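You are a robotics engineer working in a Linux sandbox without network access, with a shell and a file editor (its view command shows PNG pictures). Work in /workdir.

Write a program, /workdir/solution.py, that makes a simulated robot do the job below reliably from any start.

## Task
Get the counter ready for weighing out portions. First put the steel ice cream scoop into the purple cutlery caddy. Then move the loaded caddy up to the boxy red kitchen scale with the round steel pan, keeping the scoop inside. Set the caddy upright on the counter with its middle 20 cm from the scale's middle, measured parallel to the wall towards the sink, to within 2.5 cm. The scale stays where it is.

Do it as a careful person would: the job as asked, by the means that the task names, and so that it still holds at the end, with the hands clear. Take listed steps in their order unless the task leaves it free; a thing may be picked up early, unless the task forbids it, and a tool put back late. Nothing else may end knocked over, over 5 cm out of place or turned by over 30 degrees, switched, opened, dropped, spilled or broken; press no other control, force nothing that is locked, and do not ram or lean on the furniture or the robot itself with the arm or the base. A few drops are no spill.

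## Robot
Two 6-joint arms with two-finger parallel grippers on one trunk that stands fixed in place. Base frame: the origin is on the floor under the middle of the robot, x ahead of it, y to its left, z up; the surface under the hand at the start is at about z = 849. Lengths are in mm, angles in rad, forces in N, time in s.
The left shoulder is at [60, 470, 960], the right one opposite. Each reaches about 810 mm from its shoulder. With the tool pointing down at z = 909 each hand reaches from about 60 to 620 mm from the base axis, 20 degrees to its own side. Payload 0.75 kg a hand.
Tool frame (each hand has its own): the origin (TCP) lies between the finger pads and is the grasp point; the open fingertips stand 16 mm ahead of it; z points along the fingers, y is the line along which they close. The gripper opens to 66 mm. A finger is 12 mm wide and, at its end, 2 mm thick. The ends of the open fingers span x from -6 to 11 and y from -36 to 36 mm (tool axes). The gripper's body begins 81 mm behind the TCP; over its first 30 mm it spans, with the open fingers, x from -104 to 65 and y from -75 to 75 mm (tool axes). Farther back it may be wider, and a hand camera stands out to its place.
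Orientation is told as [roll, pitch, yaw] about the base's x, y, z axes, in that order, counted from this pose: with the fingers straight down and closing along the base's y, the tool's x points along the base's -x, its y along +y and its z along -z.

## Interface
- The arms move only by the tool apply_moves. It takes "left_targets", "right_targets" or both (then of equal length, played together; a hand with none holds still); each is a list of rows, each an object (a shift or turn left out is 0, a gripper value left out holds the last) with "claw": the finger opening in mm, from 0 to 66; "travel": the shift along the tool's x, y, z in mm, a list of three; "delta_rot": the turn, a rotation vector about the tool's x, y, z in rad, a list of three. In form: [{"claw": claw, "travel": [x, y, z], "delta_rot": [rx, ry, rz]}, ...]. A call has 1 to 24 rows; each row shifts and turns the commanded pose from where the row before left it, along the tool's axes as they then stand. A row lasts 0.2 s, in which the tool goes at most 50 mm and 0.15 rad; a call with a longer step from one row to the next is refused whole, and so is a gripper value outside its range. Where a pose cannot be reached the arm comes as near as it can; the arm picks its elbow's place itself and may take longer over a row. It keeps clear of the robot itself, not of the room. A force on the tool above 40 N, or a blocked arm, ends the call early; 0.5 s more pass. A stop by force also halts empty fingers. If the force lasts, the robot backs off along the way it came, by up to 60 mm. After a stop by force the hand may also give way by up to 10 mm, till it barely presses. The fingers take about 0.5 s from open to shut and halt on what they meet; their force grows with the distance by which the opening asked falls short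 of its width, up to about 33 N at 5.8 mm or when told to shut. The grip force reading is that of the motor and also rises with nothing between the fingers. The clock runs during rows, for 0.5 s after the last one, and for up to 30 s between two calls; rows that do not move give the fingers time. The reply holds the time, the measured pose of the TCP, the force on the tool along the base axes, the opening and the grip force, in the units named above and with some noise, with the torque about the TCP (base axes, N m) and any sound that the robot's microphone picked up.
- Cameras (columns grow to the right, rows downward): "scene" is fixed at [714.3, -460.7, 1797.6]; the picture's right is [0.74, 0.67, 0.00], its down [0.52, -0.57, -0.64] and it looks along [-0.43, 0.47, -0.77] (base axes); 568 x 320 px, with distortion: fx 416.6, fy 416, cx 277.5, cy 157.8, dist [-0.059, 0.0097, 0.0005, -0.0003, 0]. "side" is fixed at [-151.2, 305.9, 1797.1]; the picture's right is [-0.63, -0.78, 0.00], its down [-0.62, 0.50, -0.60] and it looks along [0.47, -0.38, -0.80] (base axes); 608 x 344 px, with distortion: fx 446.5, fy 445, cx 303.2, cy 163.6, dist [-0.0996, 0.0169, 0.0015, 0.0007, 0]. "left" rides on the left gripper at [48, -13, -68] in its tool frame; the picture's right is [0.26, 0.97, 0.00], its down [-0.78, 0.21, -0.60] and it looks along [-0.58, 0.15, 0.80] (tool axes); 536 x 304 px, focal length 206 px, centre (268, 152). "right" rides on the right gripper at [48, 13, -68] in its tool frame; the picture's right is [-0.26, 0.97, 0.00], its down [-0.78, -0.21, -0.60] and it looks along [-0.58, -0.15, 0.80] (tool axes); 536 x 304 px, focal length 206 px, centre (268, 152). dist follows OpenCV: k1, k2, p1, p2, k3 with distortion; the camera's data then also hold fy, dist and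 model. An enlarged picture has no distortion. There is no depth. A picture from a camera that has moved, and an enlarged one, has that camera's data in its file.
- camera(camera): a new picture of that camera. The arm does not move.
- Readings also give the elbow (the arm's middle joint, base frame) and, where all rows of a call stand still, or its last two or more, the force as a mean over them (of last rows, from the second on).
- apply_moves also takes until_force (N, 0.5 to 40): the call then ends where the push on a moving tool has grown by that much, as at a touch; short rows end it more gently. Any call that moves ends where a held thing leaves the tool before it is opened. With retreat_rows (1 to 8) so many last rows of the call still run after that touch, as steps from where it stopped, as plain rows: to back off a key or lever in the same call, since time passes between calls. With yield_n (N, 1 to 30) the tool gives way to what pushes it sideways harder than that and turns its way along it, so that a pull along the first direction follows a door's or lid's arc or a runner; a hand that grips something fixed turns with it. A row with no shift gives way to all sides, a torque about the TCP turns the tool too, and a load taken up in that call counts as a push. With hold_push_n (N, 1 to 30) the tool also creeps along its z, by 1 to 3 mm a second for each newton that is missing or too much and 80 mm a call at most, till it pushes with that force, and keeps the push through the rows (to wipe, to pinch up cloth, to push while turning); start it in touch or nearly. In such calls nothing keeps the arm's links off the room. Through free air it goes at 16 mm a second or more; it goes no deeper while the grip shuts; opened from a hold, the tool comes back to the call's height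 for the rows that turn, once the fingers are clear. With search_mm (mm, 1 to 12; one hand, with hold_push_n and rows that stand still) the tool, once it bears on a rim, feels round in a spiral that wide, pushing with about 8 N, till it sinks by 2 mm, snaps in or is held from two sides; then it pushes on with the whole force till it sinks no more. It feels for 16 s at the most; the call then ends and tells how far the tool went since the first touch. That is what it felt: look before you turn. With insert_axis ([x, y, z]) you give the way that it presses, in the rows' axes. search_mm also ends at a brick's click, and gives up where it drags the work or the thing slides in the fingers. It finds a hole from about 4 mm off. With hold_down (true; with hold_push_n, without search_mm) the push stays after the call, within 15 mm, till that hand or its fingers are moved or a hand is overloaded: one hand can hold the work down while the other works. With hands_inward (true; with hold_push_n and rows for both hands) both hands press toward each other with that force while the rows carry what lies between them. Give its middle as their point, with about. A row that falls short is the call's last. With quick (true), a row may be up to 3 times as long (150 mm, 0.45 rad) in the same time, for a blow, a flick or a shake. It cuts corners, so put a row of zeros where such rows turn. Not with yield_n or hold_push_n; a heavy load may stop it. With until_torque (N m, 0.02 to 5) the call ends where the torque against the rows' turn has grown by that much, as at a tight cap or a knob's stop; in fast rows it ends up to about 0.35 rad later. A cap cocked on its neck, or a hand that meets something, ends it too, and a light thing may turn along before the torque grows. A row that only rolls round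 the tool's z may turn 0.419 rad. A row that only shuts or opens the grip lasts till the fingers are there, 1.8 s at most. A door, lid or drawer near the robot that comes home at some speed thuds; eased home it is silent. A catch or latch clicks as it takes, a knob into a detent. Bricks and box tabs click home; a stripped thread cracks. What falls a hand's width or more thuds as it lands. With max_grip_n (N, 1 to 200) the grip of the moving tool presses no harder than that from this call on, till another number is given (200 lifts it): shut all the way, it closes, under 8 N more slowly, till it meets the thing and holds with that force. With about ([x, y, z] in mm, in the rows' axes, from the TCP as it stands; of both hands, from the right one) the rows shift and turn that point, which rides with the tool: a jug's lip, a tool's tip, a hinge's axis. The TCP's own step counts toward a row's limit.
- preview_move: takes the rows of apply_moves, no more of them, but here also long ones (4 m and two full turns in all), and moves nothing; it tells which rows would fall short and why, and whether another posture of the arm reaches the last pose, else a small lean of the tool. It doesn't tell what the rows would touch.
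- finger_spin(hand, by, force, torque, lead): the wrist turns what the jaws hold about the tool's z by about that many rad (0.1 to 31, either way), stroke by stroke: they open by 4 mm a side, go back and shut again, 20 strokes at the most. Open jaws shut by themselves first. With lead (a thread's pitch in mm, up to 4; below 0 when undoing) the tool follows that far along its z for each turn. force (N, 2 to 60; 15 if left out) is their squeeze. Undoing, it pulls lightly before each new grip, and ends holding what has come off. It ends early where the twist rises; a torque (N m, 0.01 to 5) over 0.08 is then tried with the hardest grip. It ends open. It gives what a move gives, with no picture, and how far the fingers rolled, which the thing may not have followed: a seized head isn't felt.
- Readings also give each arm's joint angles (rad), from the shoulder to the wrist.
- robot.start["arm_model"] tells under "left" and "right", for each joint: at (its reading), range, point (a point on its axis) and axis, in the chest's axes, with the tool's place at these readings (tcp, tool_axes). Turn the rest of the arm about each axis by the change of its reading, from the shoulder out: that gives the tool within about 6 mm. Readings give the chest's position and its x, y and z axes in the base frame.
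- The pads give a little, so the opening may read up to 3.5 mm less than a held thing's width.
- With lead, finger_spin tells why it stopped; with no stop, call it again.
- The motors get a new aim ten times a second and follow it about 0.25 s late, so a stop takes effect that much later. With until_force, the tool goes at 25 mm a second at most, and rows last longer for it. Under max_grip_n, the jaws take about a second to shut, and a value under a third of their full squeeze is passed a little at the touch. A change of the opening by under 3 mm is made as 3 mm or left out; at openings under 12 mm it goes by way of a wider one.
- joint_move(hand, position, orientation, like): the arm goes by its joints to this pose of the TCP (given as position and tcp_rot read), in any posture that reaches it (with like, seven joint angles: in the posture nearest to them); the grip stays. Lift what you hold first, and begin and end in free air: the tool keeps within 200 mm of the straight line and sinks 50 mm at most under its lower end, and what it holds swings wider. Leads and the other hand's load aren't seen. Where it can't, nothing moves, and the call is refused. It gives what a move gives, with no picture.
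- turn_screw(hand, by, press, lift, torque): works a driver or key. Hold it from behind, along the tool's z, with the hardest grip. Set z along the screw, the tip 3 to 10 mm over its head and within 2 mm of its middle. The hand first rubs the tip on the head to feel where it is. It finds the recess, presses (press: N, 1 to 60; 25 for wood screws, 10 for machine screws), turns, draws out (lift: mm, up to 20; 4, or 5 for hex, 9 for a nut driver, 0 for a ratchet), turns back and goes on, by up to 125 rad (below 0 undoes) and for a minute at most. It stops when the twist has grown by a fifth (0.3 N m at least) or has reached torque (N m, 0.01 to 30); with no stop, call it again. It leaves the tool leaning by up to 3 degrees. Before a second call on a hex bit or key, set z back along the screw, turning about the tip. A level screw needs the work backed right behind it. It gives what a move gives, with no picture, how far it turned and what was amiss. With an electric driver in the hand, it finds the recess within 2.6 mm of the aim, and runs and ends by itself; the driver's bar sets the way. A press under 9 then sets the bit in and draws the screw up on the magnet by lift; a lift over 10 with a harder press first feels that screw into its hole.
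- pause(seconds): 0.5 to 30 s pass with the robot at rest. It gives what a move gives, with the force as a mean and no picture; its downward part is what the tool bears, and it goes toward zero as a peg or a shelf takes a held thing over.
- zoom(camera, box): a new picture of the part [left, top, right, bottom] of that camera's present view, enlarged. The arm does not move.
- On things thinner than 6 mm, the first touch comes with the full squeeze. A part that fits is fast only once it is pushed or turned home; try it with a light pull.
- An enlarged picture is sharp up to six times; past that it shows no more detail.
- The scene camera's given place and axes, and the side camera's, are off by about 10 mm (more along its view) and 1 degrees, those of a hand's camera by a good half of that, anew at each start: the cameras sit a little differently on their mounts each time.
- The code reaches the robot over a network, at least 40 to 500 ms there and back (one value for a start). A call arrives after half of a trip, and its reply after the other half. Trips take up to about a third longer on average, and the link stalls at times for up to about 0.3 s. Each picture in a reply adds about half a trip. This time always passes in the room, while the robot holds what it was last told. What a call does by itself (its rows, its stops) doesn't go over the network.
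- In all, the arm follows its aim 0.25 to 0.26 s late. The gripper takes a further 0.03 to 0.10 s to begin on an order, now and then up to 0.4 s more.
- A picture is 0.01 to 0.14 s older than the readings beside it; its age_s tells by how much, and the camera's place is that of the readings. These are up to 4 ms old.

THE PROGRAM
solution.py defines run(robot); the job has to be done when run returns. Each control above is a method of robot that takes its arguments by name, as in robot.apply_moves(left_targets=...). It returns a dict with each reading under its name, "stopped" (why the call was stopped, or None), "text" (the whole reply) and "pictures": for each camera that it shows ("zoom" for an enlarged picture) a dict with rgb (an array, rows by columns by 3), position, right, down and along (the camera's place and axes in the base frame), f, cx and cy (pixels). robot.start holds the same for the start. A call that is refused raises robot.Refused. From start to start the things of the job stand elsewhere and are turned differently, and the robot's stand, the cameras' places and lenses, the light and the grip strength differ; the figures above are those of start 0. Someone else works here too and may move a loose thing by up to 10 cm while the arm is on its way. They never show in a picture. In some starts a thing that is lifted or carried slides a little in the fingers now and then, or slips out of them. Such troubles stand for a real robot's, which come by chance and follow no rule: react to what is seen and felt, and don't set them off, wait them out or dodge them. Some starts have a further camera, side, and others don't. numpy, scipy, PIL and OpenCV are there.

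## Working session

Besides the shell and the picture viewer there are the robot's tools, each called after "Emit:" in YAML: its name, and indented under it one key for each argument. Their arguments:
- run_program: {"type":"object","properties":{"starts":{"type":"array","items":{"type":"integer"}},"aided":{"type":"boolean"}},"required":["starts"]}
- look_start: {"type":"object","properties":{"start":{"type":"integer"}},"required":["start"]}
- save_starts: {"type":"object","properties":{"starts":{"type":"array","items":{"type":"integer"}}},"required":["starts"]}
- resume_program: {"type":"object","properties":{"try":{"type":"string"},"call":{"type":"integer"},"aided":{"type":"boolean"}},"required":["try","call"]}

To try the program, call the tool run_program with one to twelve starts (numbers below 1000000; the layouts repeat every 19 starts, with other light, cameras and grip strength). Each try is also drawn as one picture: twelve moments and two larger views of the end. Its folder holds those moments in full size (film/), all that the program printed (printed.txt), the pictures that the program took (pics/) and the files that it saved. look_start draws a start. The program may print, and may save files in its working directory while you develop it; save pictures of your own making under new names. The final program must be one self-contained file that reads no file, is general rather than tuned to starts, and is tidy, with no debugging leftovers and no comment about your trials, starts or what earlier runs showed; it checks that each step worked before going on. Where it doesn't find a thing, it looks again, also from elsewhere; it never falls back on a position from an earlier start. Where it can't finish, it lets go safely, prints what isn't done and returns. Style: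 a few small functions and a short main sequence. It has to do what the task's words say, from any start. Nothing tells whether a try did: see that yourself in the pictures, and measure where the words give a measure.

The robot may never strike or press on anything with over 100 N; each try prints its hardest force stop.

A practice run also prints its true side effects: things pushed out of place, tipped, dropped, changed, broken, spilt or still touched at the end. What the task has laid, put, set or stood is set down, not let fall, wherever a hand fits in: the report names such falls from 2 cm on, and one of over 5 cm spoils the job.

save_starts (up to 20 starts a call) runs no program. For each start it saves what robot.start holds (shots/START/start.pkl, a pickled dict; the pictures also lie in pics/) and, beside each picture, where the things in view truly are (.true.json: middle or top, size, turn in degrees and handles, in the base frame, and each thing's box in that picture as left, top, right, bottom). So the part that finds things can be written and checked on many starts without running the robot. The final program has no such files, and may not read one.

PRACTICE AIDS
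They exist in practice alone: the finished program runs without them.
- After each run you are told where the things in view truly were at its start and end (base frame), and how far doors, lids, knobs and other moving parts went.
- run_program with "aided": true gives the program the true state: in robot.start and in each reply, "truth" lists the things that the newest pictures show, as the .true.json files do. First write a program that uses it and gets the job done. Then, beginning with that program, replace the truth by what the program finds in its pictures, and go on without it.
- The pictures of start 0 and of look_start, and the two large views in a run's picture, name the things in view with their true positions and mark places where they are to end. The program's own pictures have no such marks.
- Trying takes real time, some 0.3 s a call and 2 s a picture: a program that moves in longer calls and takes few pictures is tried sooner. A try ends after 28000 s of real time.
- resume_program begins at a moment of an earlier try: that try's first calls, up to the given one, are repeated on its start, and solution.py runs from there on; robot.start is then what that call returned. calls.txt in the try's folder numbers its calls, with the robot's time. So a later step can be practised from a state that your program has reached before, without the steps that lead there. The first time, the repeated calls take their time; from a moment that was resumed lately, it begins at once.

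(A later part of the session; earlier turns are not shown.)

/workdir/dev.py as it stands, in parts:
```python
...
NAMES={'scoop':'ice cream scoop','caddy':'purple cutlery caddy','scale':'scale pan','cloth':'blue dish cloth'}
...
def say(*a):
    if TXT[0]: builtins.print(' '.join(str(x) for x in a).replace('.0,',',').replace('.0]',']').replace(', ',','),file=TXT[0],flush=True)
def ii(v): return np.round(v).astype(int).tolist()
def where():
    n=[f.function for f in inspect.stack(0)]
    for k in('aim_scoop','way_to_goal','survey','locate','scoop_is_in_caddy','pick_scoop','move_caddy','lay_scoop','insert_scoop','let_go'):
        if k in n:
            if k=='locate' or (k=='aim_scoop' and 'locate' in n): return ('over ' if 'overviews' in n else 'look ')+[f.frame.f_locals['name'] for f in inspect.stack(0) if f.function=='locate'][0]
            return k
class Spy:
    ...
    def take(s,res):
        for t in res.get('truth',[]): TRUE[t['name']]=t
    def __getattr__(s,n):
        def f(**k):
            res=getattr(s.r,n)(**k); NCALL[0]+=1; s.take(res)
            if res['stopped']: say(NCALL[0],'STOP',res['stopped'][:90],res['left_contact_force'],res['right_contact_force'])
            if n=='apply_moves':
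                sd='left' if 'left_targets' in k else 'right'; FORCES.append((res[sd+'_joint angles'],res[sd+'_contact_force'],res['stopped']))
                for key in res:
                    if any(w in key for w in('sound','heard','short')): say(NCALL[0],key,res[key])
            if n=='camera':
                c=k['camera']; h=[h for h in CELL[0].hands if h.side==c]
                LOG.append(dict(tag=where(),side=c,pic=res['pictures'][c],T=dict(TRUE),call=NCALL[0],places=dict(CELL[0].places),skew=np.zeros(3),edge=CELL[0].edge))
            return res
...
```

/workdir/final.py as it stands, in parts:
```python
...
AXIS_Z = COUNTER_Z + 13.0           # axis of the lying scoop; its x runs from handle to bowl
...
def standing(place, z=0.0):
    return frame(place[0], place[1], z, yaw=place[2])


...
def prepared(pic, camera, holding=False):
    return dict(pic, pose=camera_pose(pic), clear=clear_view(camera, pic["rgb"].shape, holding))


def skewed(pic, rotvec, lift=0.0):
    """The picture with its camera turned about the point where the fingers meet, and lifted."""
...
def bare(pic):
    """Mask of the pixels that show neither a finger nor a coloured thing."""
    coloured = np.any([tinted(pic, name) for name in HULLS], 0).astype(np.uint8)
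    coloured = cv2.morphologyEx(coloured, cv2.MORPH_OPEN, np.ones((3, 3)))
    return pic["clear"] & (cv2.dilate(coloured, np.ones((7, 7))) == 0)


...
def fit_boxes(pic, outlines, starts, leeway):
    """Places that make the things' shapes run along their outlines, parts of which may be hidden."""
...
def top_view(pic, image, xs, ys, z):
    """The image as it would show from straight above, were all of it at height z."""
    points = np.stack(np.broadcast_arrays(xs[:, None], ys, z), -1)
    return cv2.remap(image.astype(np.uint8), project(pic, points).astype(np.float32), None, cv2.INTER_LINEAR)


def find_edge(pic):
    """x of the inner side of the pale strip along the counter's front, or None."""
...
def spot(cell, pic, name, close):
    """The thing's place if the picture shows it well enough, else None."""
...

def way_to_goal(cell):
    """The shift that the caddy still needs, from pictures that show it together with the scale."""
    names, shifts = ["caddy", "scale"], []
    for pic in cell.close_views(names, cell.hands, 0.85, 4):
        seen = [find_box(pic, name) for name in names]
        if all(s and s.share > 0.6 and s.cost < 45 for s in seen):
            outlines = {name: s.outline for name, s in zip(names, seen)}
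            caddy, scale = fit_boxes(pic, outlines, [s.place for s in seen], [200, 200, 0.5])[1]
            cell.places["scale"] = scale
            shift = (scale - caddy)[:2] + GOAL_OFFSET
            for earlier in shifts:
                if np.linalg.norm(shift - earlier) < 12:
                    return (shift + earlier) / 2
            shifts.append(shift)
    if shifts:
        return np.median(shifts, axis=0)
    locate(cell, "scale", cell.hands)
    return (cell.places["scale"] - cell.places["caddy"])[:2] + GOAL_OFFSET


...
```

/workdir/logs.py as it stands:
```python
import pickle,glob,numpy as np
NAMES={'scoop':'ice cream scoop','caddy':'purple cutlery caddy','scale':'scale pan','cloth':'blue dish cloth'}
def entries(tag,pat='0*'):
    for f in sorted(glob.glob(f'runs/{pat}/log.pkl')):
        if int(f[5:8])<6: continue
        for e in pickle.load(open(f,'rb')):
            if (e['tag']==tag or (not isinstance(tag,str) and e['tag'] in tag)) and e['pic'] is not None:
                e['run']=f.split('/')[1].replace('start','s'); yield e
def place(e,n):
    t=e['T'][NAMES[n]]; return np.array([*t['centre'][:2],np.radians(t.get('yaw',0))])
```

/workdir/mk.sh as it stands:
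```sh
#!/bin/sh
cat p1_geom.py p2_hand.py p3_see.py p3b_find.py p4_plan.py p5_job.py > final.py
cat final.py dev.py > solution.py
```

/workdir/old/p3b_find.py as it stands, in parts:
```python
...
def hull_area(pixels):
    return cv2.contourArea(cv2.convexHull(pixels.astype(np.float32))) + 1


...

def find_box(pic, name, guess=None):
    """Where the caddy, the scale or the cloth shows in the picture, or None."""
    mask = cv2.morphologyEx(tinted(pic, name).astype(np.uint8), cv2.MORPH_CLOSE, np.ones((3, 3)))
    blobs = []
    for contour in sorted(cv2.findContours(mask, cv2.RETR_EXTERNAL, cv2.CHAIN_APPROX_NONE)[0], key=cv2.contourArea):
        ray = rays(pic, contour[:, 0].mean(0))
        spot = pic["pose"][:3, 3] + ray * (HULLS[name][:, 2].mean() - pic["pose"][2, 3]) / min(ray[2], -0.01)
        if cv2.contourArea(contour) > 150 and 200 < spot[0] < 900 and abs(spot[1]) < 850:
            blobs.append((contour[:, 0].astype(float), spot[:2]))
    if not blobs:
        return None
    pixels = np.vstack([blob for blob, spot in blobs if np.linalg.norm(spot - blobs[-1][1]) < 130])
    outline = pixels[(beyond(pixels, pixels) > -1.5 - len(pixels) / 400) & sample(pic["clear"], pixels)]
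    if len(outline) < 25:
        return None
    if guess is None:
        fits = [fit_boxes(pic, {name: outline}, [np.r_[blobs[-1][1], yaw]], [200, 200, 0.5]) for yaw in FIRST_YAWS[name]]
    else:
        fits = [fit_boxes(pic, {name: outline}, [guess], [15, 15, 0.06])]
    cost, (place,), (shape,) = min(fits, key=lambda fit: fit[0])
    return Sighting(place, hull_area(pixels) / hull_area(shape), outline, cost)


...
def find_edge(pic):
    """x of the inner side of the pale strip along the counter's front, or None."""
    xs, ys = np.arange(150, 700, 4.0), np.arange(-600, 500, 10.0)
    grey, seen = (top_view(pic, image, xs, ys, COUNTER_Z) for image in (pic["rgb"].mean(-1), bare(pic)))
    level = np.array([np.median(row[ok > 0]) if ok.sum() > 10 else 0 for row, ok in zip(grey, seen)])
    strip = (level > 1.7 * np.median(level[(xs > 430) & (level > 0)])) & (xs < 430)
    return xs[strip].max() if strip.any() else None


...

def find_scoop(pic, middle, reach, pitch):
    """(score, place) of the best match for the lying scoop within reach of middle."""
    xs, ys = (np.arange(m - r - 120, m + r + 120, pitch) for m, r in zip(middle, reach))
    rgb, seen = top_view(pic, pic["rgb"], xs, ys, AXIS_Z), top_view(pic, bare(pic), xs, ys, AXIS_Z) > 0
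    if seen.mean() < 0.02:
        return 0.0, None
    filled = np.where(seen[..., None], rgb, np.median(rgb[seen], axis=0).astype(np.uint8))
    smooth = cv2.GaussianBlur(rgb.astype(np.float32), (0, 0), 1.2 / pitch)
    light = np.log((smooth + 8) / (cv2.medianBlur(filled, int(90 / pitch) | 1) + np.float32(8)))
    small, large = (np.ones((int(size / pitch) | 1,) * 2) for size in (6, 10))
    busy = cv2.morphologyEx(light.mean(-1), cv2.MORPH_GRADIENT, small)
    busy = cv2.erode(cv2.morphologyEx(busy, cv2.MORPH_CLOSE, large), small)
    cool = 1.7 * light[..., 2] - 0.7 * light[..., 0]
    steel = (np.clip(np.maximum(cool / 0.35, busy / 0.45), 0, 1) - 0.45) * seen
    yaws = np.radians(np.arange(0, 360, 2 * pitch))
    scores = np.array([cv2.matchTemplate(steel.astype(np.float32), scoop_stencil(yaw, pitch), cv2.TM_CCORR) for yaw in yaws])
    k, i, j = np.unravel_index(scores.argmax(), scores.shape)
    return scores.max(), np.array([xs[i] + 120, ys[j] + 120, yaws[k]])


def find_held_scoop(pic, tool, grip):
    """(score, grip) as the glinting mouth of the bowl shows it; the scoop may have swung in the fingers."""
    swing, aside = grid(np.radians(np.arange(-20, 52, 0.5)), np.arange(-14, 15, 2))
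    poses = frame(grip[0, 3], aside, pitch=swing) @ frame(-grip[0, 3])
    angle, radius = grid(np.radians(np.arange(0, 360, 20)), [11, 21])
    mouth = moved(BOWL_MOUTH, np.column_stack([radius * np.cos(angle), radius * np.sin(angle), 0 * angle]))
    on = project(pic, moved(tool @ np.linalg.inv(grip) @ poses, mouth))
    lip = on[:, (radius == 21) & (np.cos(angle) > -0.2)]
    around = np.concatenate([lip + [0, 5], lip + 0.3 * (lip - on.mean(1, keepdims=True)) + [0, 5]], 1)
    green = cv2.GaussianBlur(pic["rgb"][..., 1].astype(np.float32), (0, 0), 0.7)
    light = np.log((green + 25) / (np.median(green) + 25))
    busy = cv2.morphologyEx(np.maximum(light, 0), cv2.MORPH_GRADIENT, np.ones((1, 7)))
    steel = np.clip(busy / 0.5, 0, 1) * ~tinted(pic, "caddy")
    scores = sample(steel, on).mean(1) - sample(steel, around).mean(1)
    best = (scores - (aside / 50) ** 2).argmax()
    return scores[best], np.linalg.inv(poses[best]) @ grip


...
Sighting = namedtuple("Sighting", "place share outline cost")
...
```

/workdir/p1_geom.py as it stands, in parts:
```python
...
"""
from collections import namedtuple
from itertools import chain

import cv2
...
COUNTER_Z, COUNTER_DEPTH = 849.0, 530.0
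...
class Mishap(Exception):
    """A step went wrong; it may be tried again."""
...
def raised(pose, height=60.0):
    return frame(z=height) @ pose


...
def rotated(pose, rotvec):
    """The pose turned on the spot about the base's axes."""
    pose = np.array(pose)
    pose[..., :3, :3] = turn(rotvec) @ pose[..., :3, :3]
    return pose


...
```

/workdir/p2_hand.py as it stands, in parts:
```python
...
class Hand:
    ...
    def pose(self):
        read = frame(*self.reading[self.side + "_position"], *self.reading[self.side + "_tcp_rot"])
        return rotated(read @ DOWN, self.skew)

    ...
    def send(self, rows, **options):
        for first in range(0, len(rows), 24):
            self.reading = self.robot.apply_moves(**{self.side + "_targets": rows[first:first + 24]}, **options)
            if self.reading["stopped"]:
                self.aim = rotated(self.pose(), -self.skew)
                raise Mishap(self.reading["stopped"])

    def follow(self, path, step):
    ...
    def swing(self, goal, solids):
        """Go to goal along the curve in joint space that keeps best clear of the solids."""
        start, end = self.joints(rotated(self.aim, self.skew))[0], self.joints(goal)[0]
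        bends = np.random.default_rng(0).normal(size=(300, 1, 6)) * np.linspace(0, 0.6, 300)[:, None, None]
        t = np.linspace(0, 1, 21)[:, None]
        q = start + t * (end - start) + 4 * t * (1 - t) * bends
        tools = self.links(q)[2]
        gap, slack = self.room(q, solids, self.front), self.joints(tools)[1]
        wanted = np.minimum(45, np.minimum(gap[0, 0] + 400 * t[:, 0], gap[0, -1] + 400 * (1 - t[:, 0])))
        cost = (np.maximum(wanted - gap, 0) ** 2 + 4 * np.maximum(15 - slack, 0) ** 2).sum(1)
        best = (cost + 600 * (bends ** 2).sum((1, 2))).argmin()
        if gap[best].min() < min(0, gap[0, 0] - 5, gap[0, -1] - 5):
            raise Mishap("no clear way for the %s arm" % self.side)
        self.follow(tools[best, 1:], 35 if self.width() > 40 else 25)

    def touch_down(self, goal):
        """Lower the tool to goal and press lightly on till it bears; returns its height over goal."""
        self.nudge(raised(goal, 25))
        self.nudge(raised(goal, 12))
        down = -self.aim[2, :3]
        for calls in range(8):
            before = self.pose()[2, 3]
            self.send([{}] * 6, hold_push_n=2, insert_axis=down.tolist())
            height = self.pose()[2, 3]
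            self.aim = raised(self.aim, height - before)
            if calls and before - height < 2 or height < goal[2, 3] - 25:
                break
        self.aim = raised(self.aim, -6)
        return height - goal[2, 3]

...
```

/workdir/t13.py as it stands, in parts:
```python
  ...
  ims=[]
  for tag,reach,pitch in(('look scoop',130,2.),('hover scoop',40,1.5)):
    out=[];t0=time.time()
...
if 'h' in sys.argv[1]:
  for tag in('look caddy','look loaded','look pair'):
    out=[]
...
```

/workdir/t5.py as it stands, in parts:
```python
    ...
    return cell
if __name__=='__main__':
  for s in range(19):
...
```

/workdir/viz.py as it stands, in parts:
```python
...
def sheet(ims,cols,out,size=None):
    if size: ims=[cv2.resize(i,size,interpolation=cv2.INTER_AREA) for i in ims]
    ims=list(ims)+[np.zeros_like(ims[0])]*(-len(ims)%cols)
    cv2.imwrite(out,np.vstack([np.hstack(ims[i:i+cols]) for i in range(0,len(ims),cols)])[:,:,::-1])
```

View /workdir/runs/010_start3/film.png

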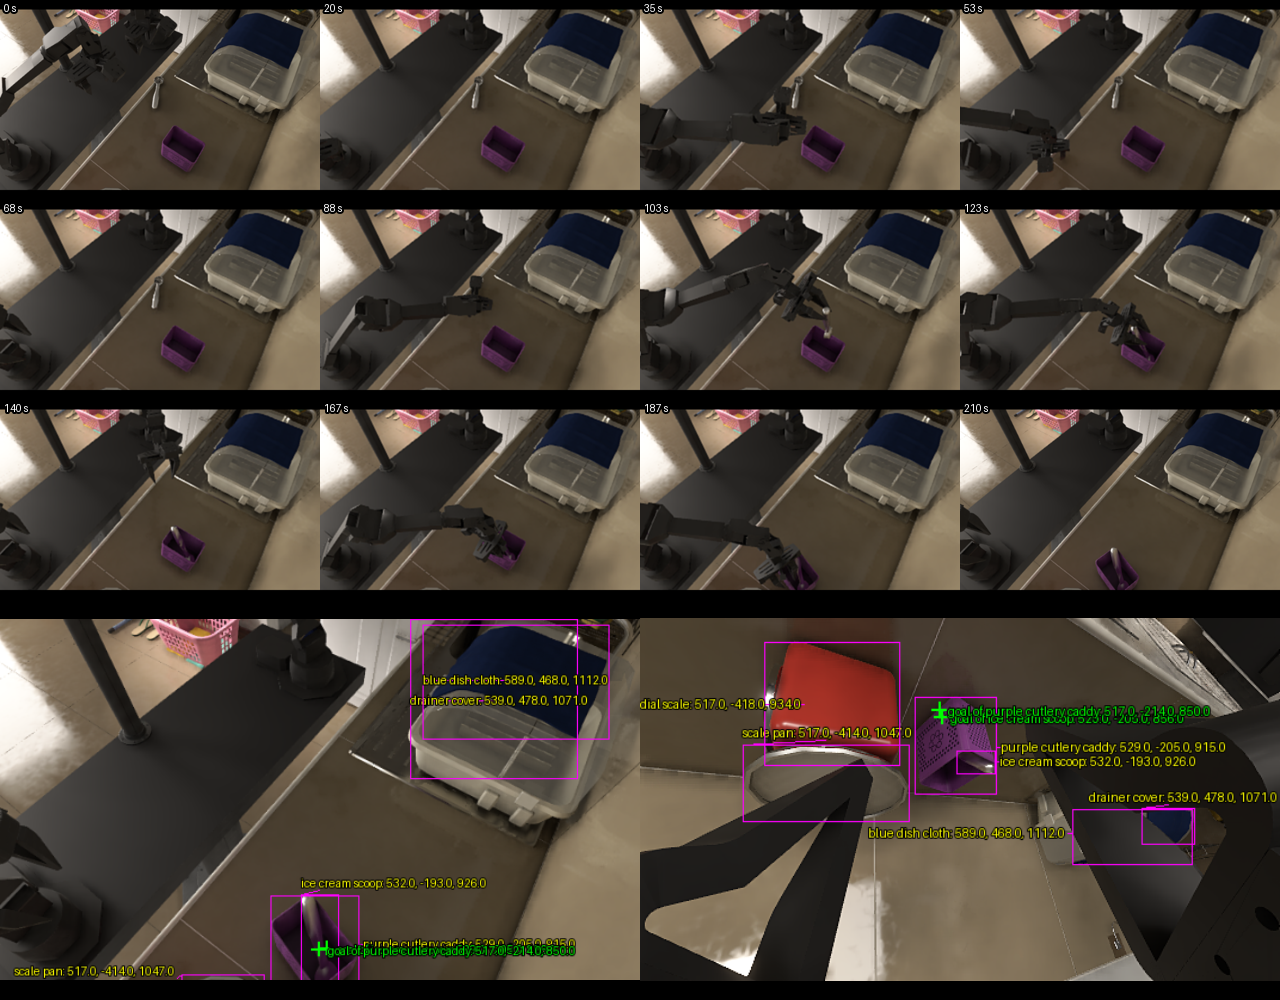

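```bash
cd /workdir; python - <<'E'
s=open('p2_hand.py').read()
s=s.replace('''            if self.reading["stopped"]:
                self.aim = rotated(self.pose(), -self.skew)
                raise Mishap(self.reading["stopped"])
''','''            if self.reading["stopped"] or "out of reach" in self.reading["text"]:
                self.aim = rotated(self.pose(), -self.skew)
                if self.reading["stopped"]:
                    raise Mishap(self.reading["stopped"])
                return

    def rest(self):
        """Make the measured pose the commanded one, so that the rows start from a known pose."""
        position, orientation, joints = (self.reading[self.side + key] for key in ("_position", "_tcp_rot", "_joint angles"))
        self.aim = rotated(self.pose(), -self.skew)
        with suppress(self.robot.Refused):
            self.reading = self.robot.joint_move(hand=self.side, position=position, orientation=orientation, like=joints)
''')
s=s.replace('''        start, end = self.joints(rotated(self.aim, self.skew))[0], self.joints(goal)[0]
''','''        self.rest()
        start, end = self.joints(self.pose())[0], self.joints(goal)[0]
''')
s=s.replace('''        self.aim = raised(self.aim, -6)
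''','')
open('p2_hand.py','w').write(s)
s=open('p1_geom.py').read()
s=s.replace("from collections import namedtuple\n","from collections import namedtuple\nfrom contextlib import suppress\n")
open('p1_geom.py','w').write(s)
s=open('dev.py').read()
s=s.replace("if any(w in key for w in('sound','heard','short')): say(NCALL[0],key,res[key])","if any(w in key for w in('sound','heard','short','reach')): say(NCALL[0],where(),key[:30],str(res[key])[:90])")
s=s.replace('''            res=getattr(s.r,n)(**k); NCALL[0]+=1; s.take(res)
''','''            try: res=getattr(s.r,n)(**k)
            except s.Refused as e: say(NCALL[0],'REFUSED',n,str(e)[:150]); raise
            NCALL[0]+=1; s.take(res)
''')
open('dev.py','w').write(s)
E
./mk.sh; cat > t16.py <<'E'
from logs import *; from solution import *; from t5 import OX
import matplotlib
E
python t16.py 2>&1 | tail -1; cat > t16.py <<'E'
from logs import *; from solution import *; from t5 import OX; from viz import sheet
def pics(tags,pat='0*'):
    for e in entries(tags,pat):
        p=prepared(e['pic'],e['side'],e.get('width',66)<40); yield e,(skewed(p,e['skew']) if e['side'] in('left','right') else p)
if __name__=='__main__':
  ims=[]; n={}
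  for e,pic in pics(('survey','over scoop','over scale','park')):
    n[e['run']]=n.get(e['run'],0)+1
    if n[e['run']]>5: continue
    true=258+OX[int(e['run'].split('s')[1])%19]; r=find_edge(pic)
    print(e['run'],e['call'],e['side'],None if r is None else r-true,end=' | ')
    if r is not None and abs(r-true)>22 or e['call']<5 and r is None:
        xs,ys=np.arange(150,700,2.),np.arange(-600,500,2.); im=top_view(pic,pic['rgb']*bare(pic)[...,None],xs,ys,COUNTER_Z); cv2.putText(im,f"{e['run']} {e['call']} {r} {true}",(5,260),0,0.5,(255,255,0),1); ims.append(im)
  sheet(ims[:9],3,'v/a.png')
E
python t16.py
```

```text
ModuleNotFoundError: No module named 'matplotlib'
006_s0 2 left 4.0 | 006_s0 4 right -4.0 | 006_s4 2 left 16.0 | 006_s4 4 right 8.0 | 008_s0 2 left 4.0 | 008_s0 4 right -4.0 | 008_s1 2 left 8.0 | 008_s1 4 right 20.0 | 008_s14 2 left 10.0 | 008_s14 4 right -2.0 | 008_s17 2 left 6.0 | 008_s17 4 right 2.0 | 008_s6 2 left 2.0 | 008_s6 4 right 2.0 | 008_s8 2 left 12.0 | 008_s8 4 right -4.0 | 009_s0 3 left 0.0 | 009_s0 4 right -4.0 | 009_s0 5 scene 20.0 | 009_s0 6 side 8.0 | 009_s0 13 left 8.0 | 009_s1 3 left 4.0 | 009_s1 4 right 20.0 | 009_s1 5 scene 4.0 | 009_s1 6 side 4.0 | 009_s1 8 left None | 010_s2 3 left 2.0 | 010_s2 4 right -6.0 | 010_s2 5 scene 30.0 | 010_s2 9 left 2.0 | 010_s2 13 right -6.0 | 010_s3 3 left -4.0 | 010_s3 4 right 8.0 | 010_s3 10 left -4.0 | 010_s3 14 right 8.0 | 010_s3 39 right 8.0 | 010_s4 3 left 16.0 | 010_s4 4 right 4.0 | 010_s4 5 scene 8.0 | 010_s4 11 left 12.0 | 010_s5 3 left 4.0 | 010_s5 4 right 4.0 | 010_s5 5 scene 12.0 | 010_s5 6 side -8.0 | 010_s5 8 left None | 010_s6 3 left 118.0 | 010_s6 4 right -2.0 | 010_s6 11 left 118.0 | 010_s6 764 left 26.0 | 010_s6 765 scene 2.0 | 010_s7 3 left -6.0 | 010_s7 4 right 10.0 | 010_s7 5 scene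 -2.0 | 010_s7 6 side 10.0 | 010_s7 8 left None | 
```

View /workdir/v/a.png

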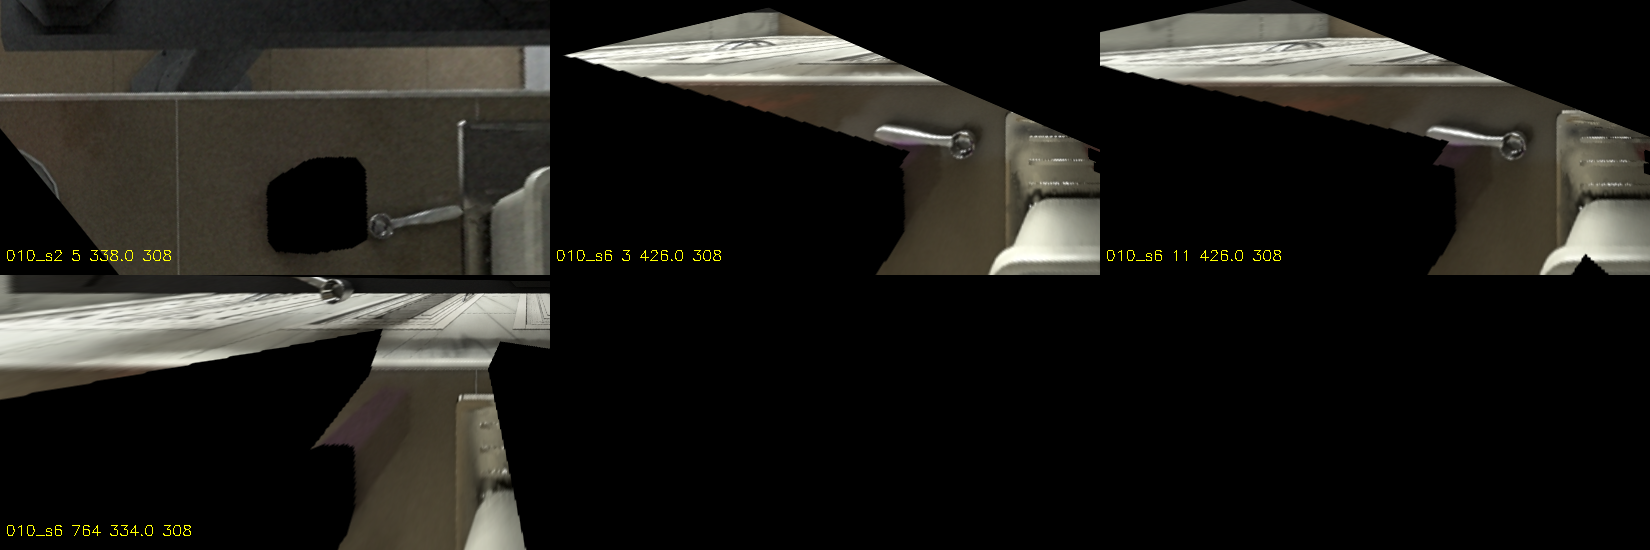

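```bash
cd /workdir; python - <<'E'
s=open('p3b_find.py').read()
s=s.replace("level = np.array([np.median(row[ok > 0]) if ok.sum() > 10 else 0 for row, ok in zip(grey, seen)])",
            "level = np.array([np.quantile(row[ok > 0], 0.25) if ok.sum() > 10 else 0 for row, ok in zip(grey, seen)])")
s=s.replace('''    cost, (place,), (shape,) = min(fits, key=lambda fit: fit[0])
    return Sighting(place, hull_area(pixels) / hull_area(shape), outline, cost)
''','''    cost, (place,), (shape,) = min(fits, key=lambda fit: fit[0])
    return Sighting(place, hull_area(pixels) / hull_area(shape), outline, cost) if near_counter(place) else None
''')
s=s.replace("if cv2.contourArea(contour) > 150 and 200 < spot[0] < 900 and abs(spot[1]) < 850:","if cv2.contourArea(contour) > 150 and near_counter(spot):")
s=s.replace('''def find_box(pic''','''def near_counter(place):
    return 200 < place[0] < 900 and abs(place[1]) < 850


def find_box(pic''')
old=s[s.index('def find_scoop('):s.index('def find_held_scoop')]
new='''def find_scoop(pic, edge, guess, reach, pitch, least_seen=1.0):
    """(score, place) of the best match for the lying scoop within reach (x, y, yaw) of the guess.
    What the picture doesn't show of it counts against it only below the share least_seen."""
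    xs, ys = (np.arange(m - r - 120, m + r + 120, pitch) for m, r in zip(guess[:2], reach))
    rgb = top_view(pic, pic["rgb"], xs, ys, AXIS_Z)
    seen = (top_view(pic, bare(pic), xs, ys, AXIS_Z) > 0) & (xs[:, None] > edge + 6)
    if seen.mean() < 0.02:
        return 0.0, None
    filled = np.where(seen[..., None], rgb, np.median(rgb[seen], axis=0).astype(np.uint8))
    smooth = cv2.GaussianBlur(rgb.astype(np.float32), (0, 0), 1.2 / pitch)
    light = np.log((smooth + 8) / (cv2.medianBlur(filled, int(90 / pitch) | 1) + np.float32(8)))
    small, large = (np.ones((int(size / pitch) | 1,) * 2) for size in (6, 10))
    busy = cv2.morphologyEx(light.mean(-1), cv2.MORPH_GRADIENT, small)
    busy = cv2.erode(cv2.morphologyEx(busy, cv2.MORPH_CLOSE, large), small)
    cool = 1.7 * light[..., 2] - 0.7 * light[..., 0]
    steel = (np.clip(np.maximum(cool / 0.35, busy / 0.45), 0, 1) - 0.45) * seen
    yaws, scores = guess[2] + np.arange(-reach[2], reach[2], np.radians(2 * pitch)), []
    for stencil in (scoop_stencil(yaw, pitch) for yaw in yaws):
        share = cv2.matchTemplate(np.float32(seen), np.abs(stencil) / 2, cv2.TM_CCORR)
        scores.append(cv2.matchTemplate(np.float32(steel), stencil, cv2.TM_CCORR) / np.maximum(share, least_seen))
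    k, i, j = np.unravel_index(np.argmax(scores), np.shape(scores))
    return np.max(scores), np.array([xs[i] + 120, ys[j] + 120, yaws[k]])


'''
s=s.replace(old,new)
open('p3b_find.py','w').write(s)
E
./mk.sh; cat > t17.py <<'E'
from t16 import *
import sys
def er(p,t): return None if p is None else ii(np.r_[(p-t)[:2],(np.degrees(p[2]-t[2])+180)%360-180])
def rel(p,t):
    d=np.linalg.inv(standing(t))@standing(p); return ii([d[0,3],d[1,3],np.degrees(np.arctan2(d[1,0],d[0,0]))])
n={}; pat=sys.argv[2] if len(sys.argv)>2 else '0*'
for e,pic in pics({'hover':('pick_scoop',),'close':('look scoop',),'over':('over scoop',)}[sys.argv[1]],pat):
    if 'places' not in e: continue
    n[e['run']]=n.get(e['run'],0)+1
    if n[e['run']]>(6 if sys.argv[1]=='hover' else 4): continue
    edge=258+OX[int(e['run'].split('s')[1])%19]+4; t=place(e,'scoop')
    if sys.argv[1]=='hover':
        g=e['places']['scoop']; r=[find_scoop(pic,edge,g,(45,45,0.5),1.5,m) for m in (0.4,)]
        flip=(e['pose'][:2,0]@[np.cos(g[2]),np.sin(g[2])])>0
        print(e['run'],e['call'],'F' if flip else ' ','guess',rel(g,t),*[f"{s:.2f} {p is not None and rel(p,t)} vs guess {p is not None and rel(p,g)}" for s,p in r])
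    elif sys.argv[1]=='close':
        s,p=find_scoop(pic,edge,e['places']['scoop'],(130,130,np.pi),2,0.85); print(e['run'],e['call'],e['side'][0],f"{s:.2f}",er(p,t),end=' | ')
    else:
        s,p=find_scoop(pic,edge,(edge+240,-60,0),(240,440,np.pi),3); print(e['run'],e['call'],e['side'][0],f"{s:.2f}",er(p,t),end=' | ')
E
python t16.py | tr '|' '\n' | awk '{printf "%s ",$4}'; echo; python t17.py hover; python t17.py close; echo; python t17.py over
```

```text
4.0 0.0 16.0 8.0 4.0 0.0 8.0 20.0 10.0 -2.0 6.0 10.0 2.0 2.0 12.0 -4.0 0.0 -4.0 20.0 8.0 8.0 4.0 20.0 4.0 4.0 None 2.0 -2.0 30.0 2.0 -2.0 0.0 4.0 0.0 8.0 8.0 16.0 4.0 8.0 12.0 4.0 8.0 8.0 -8.0 None 6.0 -2.0 6.0 26.0 2.0 -2.0 10.0 -2.0 10.0 None  
009_s0 20   guess [45, 77, -26] 0.30 [19, 42, -31] vs guess [-8, -43, -5]
009_s0 33 F guess [5, 1, -2] 0.67 [-15, -2, -1] vs guess [-20, -4, 1]
009_s0 42 F guess [4, 4, -2] 0.69 [-14, -5, -1] vs guess [-18, -9, 1]
009_s0 74   guess [1, 3, 0] 0.65 [18, 7, -2] vs guess [18, 4, -2]
009_s0 100   guess [-5, -2, 0] 0.64 [12, 6, 1] vs guess [17, 8, 1]
009_s1 28   guess [2, 9, 0] 0.61 [26, 0, 1] vs guess [24, -10, 1]
010_s2 26   guess [-1, -10, -1] 0.59 [7, 1, 0] vs guess [8, 11, 1]
010_s2 66   guess [1, -9, 0] 0.61 [13, -2, 1] vs guess [12, 7, 1]
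010_s2 91   guess [-4, -17, 3] 0.61 [19, 4, 1] vs guess [24, 19, -2]
010_s3 27   guess [-9, 50, 155] 0.09 [-34, 15, -177] vs guess [7, 42, 28]
010_s3 44   guess [-5, -8, -1] 0.62 [2, -11, 0] vs guess [7, -2, 1]
010_s4 19 F guess [-10, 0, -1] 0.78 [-15, 0, -3] vs guess [-5, 0, -2]
010_s4 33 F guess [-13, 1, -1] 0.78 [-18, 1, -3] vs guess [-5, 0, -2]
010_s4 47 F guess [-4, 2, -1] 0.77 [-16, 1, 0] vs guess [-12, -1, 1]
010_s4 83   guess [3, -3, 0] 0.70 [11, -11, -2] vs guess [9, -7, -2]
010_s4 107   guess [-4, -4, 0] 0.69 [8, -11, -2] vs guess [12, -7, -2]
010_s5 24 F guess [57, -59, 14] 0.49 [82, -60, 15] vs guess [24, -7, 1]
010_s5 38 F guess [0, 4, -2] 0.59 [-7, -35, -31] vs guess [-6, -39, -29]
010_s5 49 F guess [-5, 4, -2] 0.54 [-9, -36, -31] vs guess [-3, -40, -29]
010_s5 60 F guess [1, 5, -2] 0.65 [-5, 5, 2] vs guess [-5, -1, 4]
010_s5 71 F guess [-5, 4, -2] 0.62 [2, 7, -1] vs guess [7, 3, 1]
010_s5 82 F guess [-3, 3, -2] 0.57 [-13, -38, -31] vs guess [-8, -41, -29]
010_s6 18   guess [94, -29, -3] 0.41 [44, 9, -2] vs guess [-52, 35, 1]
010_s6 27   guess [8, 3, -3] 0.63 [33, 9, -2] vs guess [25, 7, 1]
010_s6 122   guess [22, 4, -3] 0.62 [3, 5, -2] vs guess [-19, 0, 1]
010_s6 231   guess [9, 2, -2] 0.61 [-5, 12, -1] vs guess [-14, 10, 1]
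010_s6 345   guess [6, 3, 0] 0.60 [0, 11, -2] vs guess [-6, 8, -2]
010_s6 460   guess [9, 5, 1] 0.61 [5, 11, -1] vs guess [-4, 7, -2]
010_s7 22   guess [33, -80, 37] 0.27 [86, -111, 23] vs guess [24, -57, -14]
010_s7 37   guess [-3, 7, -3] 0.63 [-6, 1, 1] vs guess [-3, -6, 4]
008_s0 14 l 0.70 [2, 0, 0] | 008_s1 14 l 0.72 [6, -6, 0] | 008_s1 22 l 0.69 [2, -10, 0] | 008_s14 12 l 0.66 [14, 0, 0] | 008_s14 35 r 0.61 [8, -6, 0] | 008_s17 14 l 0.72 [4, -2, 0] | 008_s17 21 l 0.60 [4, 0, 0] | 008_s17 36 l 0.71 [2, 0, 0] | 008_s6 14 l 0.74 [2, 8, -4] | 008_s6 24 r 0.68 [0, 0, 0] | 008_s8 12 l 0.65 [10, 0, 0] | 008_s8 36 r 0.71 [-2, 2, 0] | 009_s0 15 l 0.71 [-1, 2, 1] | 009_s0 17 l 0.70 [1, 2, 1] | 009_s0 24 l 0.42 [2, 4, -2] | 009_s0 28 l 0.77 [-1, 4, -2] | 009_s1 23 l 0.67 [-3, -9, 2] | 009_s1 25 l 0.71 [3, -9, 0] | 010_s2 21 l 0.60 [-10, -3, 1] | 010_s2 23 l 0.65 [-10, -1, 3] | 010_s2 61 l 0.64 [-23, 1, 4] | 010_s2 63 l 0.65 [-9, -3, 0] | 010_s3 12 r 0.14 [-51, -734, -29] | 010_s3 16 l 0.69 [-6, 13, -3] | 010_s3 19 r 0.62 [12, 25, -1] | 010_s3 34 l 0.67 [-2, 9, -1] | 010_s4 13 r 0.60 [0, -22, -1] | 010_s4 16 l 0.71 [8, -6, -1] | 010_s4 24 r 0.59 [2, -10, -1] | 010_s4 27 l 0.70 [10, -8, -1] | 010_s5 17 l 0.75 [1, -1, -2] | 010_s5 19 l 0.66 [-5, -3, -2] | 010_s5 29 r 0.55 [-1, 4, -2] | 010_s5 32 l 0.68 [-3, -2, -2] | 010_s6 13 l 0.73 [-3, 10, -1] | 010_s6 15 l 0.71 [3, 0, 1] | 010_s6 22 l 0.76 [0, 6, 1] | 010_s6 24 l 0.77 [-2, 8, -3] | 010_s7 17 l 0.56 [-8, -6, -2] | 010_s7 19 l 0.58 [-6, -4, 0] | 010_s7 28 l 0.54 [-2, 5, 1] | 010_s7 32 l 0.69 [-7, -3, 1] | 
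009_s0 13 l 0.50 [14, -2, 1] | 009_s0 26 l 0.61 [2, 4, -2] | 009_s1 21 l 0.55 [5, -15, -2] | 010_s2 19 l 0.51 [1, -2, 1] | 010_s3 10 l 0.45 [213, 158, 21] | 010_s3 14 r 0.45 [3, 2, -3] | 010_s3 39 r 0.46 [-3, 2, 171] | 010_s4 11 l 0.74 [10, -2, -1] | 010_s5 15 l 0.62 [-5, 3, -2] | 010_s6 11 l 0.58 [7, -9, -5] | 010_s6 764 l 0.32 [359, 356, 118] | 010_s6 765 s 0.48 [512, 185, 82] | 010_s6 769 s 0.45 [398, 353, -128] | 010_s7 15 l 0.65 [-4, -3, 2] | 010_s7 30 l 0.60 [-2, -3, -3] | 
```

```bash
cd /workdir; sed -i 's/(45,45,0.5),1.5,m) for m in (0.4,)/(32,32,0.16),1.5,m) for m in (0.5,)/' t17.py; python t17.py hover
```

```text
009_s0 20   guess [45, 77, -26] 0.25 [27, 50, -35] vs guess [-4, -32, -9]
009_s0 33 F guess [5, 1, -2] 0.67 [-15, -4, -2] vs guess [-20, -6, 0]
009_s0 42 F guess [4, 4, -2] 0.68 [-15, -3, 1] vs guess [-19, -7, 3]
009_s0 74   guess [1, 3, 0] 0.66 [17, 7, 0] vs guess [17, 4, 0]
009_s0 100   guess [-5, -2, 0] 0.64 [14, 6, 0] vs guess [20, 8, 0]
009_s1 28   guess [2, 9, 0] 0.62 [25, -1, 0] vs guess [23, -10, 0]
010_s2 26   guess [-1, -10, -1] 0.59 [6, 0, -1] vs guess [7, 10, 0]
010_s2 66   guess [1, -9, 0] 0.61 [14, -1, 3] vs guess [13, 8, 3]
010_s2 91   guess [-4, -17, 3] 0.61 [19, 3, 0] vs guess [24, 19, -3]
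010_s3 27   guess [-9, 50, 155] 0.06 [-1, 12, 161] vs guess [-24, 30, 6]
010_s3 44   guess [-5, -8, -1] 0.62 [2, -10, -1] vs guess [7, -1, 0]
010_s4 19 F guess [-10, 0, -1] 0.68 [-18, -1, -4] vs guess [-8, -1, -3]
010_s4 33 F guess [-13, 1, -1] 0.69 [-22, -1, -4] vs guess [-9, -2, -3]
010_s4 47 F guess [-4, 2, -1] 0.74 [-20, -1, -1] vs guess [-16, -3, 0]
010_s4 83   guess [3, -3, 0] 0.70 [11, -10, 0] vs guess [8, -7, 0]
010_s4 107   guess [-4, -4, 0] 0.68 [10, -12, 0] vs guess [13, -8, 0]
010_s5 24 F guess [57, -59, 14] 0.44 [72, -64, 14] vs guess [13, -9, 0]
010_s5 38 F guess [0, 4, -2] 0.41 [-6, 9, 4] vs guess [-6, 5, 6]
010_s5 49 F guess [-5, 4, -2] 0.36 [-4, 10, 4] vs guess [1, 7, 6]
010_s5 60 F guess [1, 5, -2] 0.61 [-8, 4, 1] vs guess [-8, -2, 3]
010_s5 71 F guess [-5, 4, -2] 0.53 [-2, 8, 1] vs guess [3, 4, 3]
010_s5 82 F guess [-3, 3, -2] 0.39 [-15, 8, 4] vs guess [-12, 5, 6]
010_s6 18   guess [94, -29, -3] 0.31 [66, 0, -9] vs guess [-30, 27, -6]
010_s6 27   guess [8, 3, -3] 0.62 [32, 9, 0] vs guess [24, 8, 3]
010_s6 122   guess [22, 4, -3] 0.62 [1, 6, 0] vs guess [-21, 0, 3]
010_s6 231   guess [9, 2, -2] 0.60 [-7, 12, -2] vs guess [-16, 9, 0]
010_s6 345   guess [6, 3, 0] 0.60 [-2, 10, -3] vs guess [-8, 7, -3]
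010_s6 460   guess [9, 5, 1] 0.60 [5, 11, -2] vs guess [-4, 7, -3]
010_s7 22   guess [33, -80, 37] 0.23 [37, -46, 46] vs guess [24, 25, 9]
010_s7 37   guess [-3, 7, -3] 0.62 [-16, 0, 0] vs guess [-13, -7, 3]
```

```bash
cd /workdir; cat > t18.py <<'E'
from t16 import *
import sys
n={}; ims=[]
for e,pic in pics(('way_to_goal','look pair'),sys.argv[1] if len(sys.argv)>1 else '0*'):
    n[e['run']]=n.get(e['run'],0)+1
    if n[e['run']]>7 or NAMES['scale'] not in e['T']: continue
    names=['caddy','scale']; seen=[find_box(pic,k) for k in names]; t=[place(e,k) for k in names]; eye=pic['pose'][:3,3]; d=(t[0]+t[1])[:2]/2-eye[:2]
    head=f"{e['run']} {e['call']} {e['side'][0]} bearing {np.degrees(np.arctan2(d[1],d[0])):.0f} dist {np.linalg.norm(d):.0f} z {eye[2]:.0f} sep {t[0][1]-t[1][1]:.0f}"
    if not all(seen): print(head,'none'); continue
    c,(a,b),_=fit_boxes(pic,{k:s.outline for k,s in zip(names,seen)},[s.place for s in seen],[200,200,0.5]); er=(b-a-t[1]+t[0])[:2]
    print(head,'sh',*[f"{s.share:.2f}" for s in seen],f"c{c:.0f}",'err',ii(er),'<<<' if np.linalg.norm(er)>11 else '')
    if np.linalg.norm(er)>11: im=pic['rgb'].copy(); cv2.putText(im,f"{e['run']} {e['call']} {ii(er)}",(5,298),0,0.5,(255,255,0),1); ims.append(im)
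if ims: sheet(ims[:9],3,'v/a.png')
E
python t18.py
```

```text
008_s0 93 r bearing -20 dist 181 z 1161 sep 195 sh 0.67 0.72 c13 err [-1, -1] 
008_s1 105 r bearing -24 dist 188 z 1154 sep 205 sh 0.62 0.86 c10 err [1, 0] 
008_s14 90 r bearing 26 dist 533 z 1327 sep 212 sh 0.96 0.81 c22 err [3, 9] 
008_s17 170 r bearing -44 dist 123 z 1188 sep 141 sh 0.01 0.76 c16 err [3, -30] <<<
008_s6 116 r bearing -27 dist 211 z 1185 sep 208 sh 0.62 0.75 c19 err [-1, 1] 
008_s8 91 r bearing -6 dist 400 z 1284 sep 200 sh 0.98 0.81 c19 err [0, -2] 
009_s0 137 l bearing -93 dist 446 z 1201 sep 418 sh 0.97 0.91 c33 err [0, 3] 
009_s0 139 l bearing -94 dist 603 z 1156 sep 418 sh 0.97 0.97 c15 err [2, -1] 
009_s0 178 l bearing -65 dist 375 z 1152 sep 204 sh 0.97 0.80 c45 err [15, 18] <<<
009_s0 180 l bearing -65 dist 428 z 1255 sep 204 sh 0.81 0.77 c34 err [1, 4] 
009_s0 183 r bearing -19 dist 283 z 1192 sep 204 sh 1.00 0.91 c58 err [-7, -5] 
009_s0 186 l bearing -65 dist 554 z 1165 sep 204 sh 0.97 0.81 c19 err [1, 5] 
009_s1 65 r bearing -2 dist 317 z 1276 sep 380 sh 0.93 0.81 c16 err [-2, 2] 
009_s1 68 l bearing -73 dist 531 z 1217 sep 380 sh 0.98 1.05 c22 err [-11, 18] <<<
009_s1 70 l bearing -74 dist 618 z 1083 sep 380 sh 0.98 0.96 c19 err [-7, 36] <<<
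009_s1 73 r bearing -1 dist 278 z 1145 sep 380 sh 0.64 0.93 c21 err [-10, 3] 
009_s1 109 r bearing -25 dist 325 z 1136 sep 213 sh 0.88 0.96 c14 err [1, 1] 
009_s1 111 r bearing 5 dist 344 z 1298 sep 213 sh 0.86 0.73 c17 err [1, 2] 
009_s1 138 r bearing -11 dist 314 z 1269 sep 205 sh 0.85 0.79 c14 err [2, 1] 
010_s2 128 r bearing 19 dist 411 z 1364 sep 563 sh 0.94 0.72 c18 err [0, -4] 
010_s2 130 r bearing 4 dist 427 z 1236 sep 563 sh 0.61 0.92 c19 err [3, 1] 
010_s2 138 r bearing 19 dist 417 z 1363 sep 563 sh 0.94 0.72 c20 err [3, -5] 
010_s2 140 r bearing 4 dist 363 z 1185 sep 563 sh 0.57 0.94 c22 err [-3, 1] 
010_s2 143 l bearing -71 dist 688 z 1204 sep 563 sh 0.97 0.95 c18 err [1, 6] 
010_s2 150 r bearing 20 dist 406 z 1362 sep 563 sh 0.93 0.71 c27 err [1, -3] 
010_s2 152 r bearing 4 dist 416 z 1235 sep 563 sh 0.57 0.93 c18 err [-1, 0] 
010_s3 82 r bearing -4 dist 330 z 1283 sep 338 sh 0.81 0.77 c16 err [5, 0] 
010_s3 85 l bearing -71 dist 541 z 1197 sep 338 sh 0.98 1.12 c20 err [13, 1] <<<
010_s3 121 r bearing 4 dist 375 z 1327 sep 209 sh 0.93 0.68 c21 err [2, 1] 
010_s3 123 r bearing -25 dist 317 z 1222 sep 209 sh 0.65 0.86 c14 err [3, 1] 
010_s4 141 r bearing -25 dist 328 z 1220 sep 301 sh 0.84 0.83 c13 err [1, 4] 
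010_s4 144 l bearing -71 dist 585 z 1056 sep 301 sh 0.99 0.94 c29 err [-4, 29] <<<
010_s4 147 r bearing -9 dist 363 z 1313 sep 301 sh 0.82 0.77 c16 err [1, 0] 
010_s4 180 r bearing 1 dist 356 z 1305 sep 208 sh 0.88 0.70 c20 err [1, 2] 
010_s4 182 r bearing -13 dist 355 z 1195 sep 208 sh 0.69 0.91 c17 err [2, 0] 
010_s7 68 l bearing -70 dist 421 z 1184 sep 296 sh 0.91 0.92 c27 err [0, 3] 
010_s7 70 l bearing -71 dist 540 z 1198 sep 296 sh 0.98 1.02 c36 err [-3, 6] 
010_s7 102 r bearing -8 dist 435 z 1257 sep 208 sh 0.94 0.86 c22 err [0, 0] 
010_s7 104 r bearing 24 dist 533 z 1334 sep 208 sh 0.94 0.80 c22 err [-1, 2] 
```

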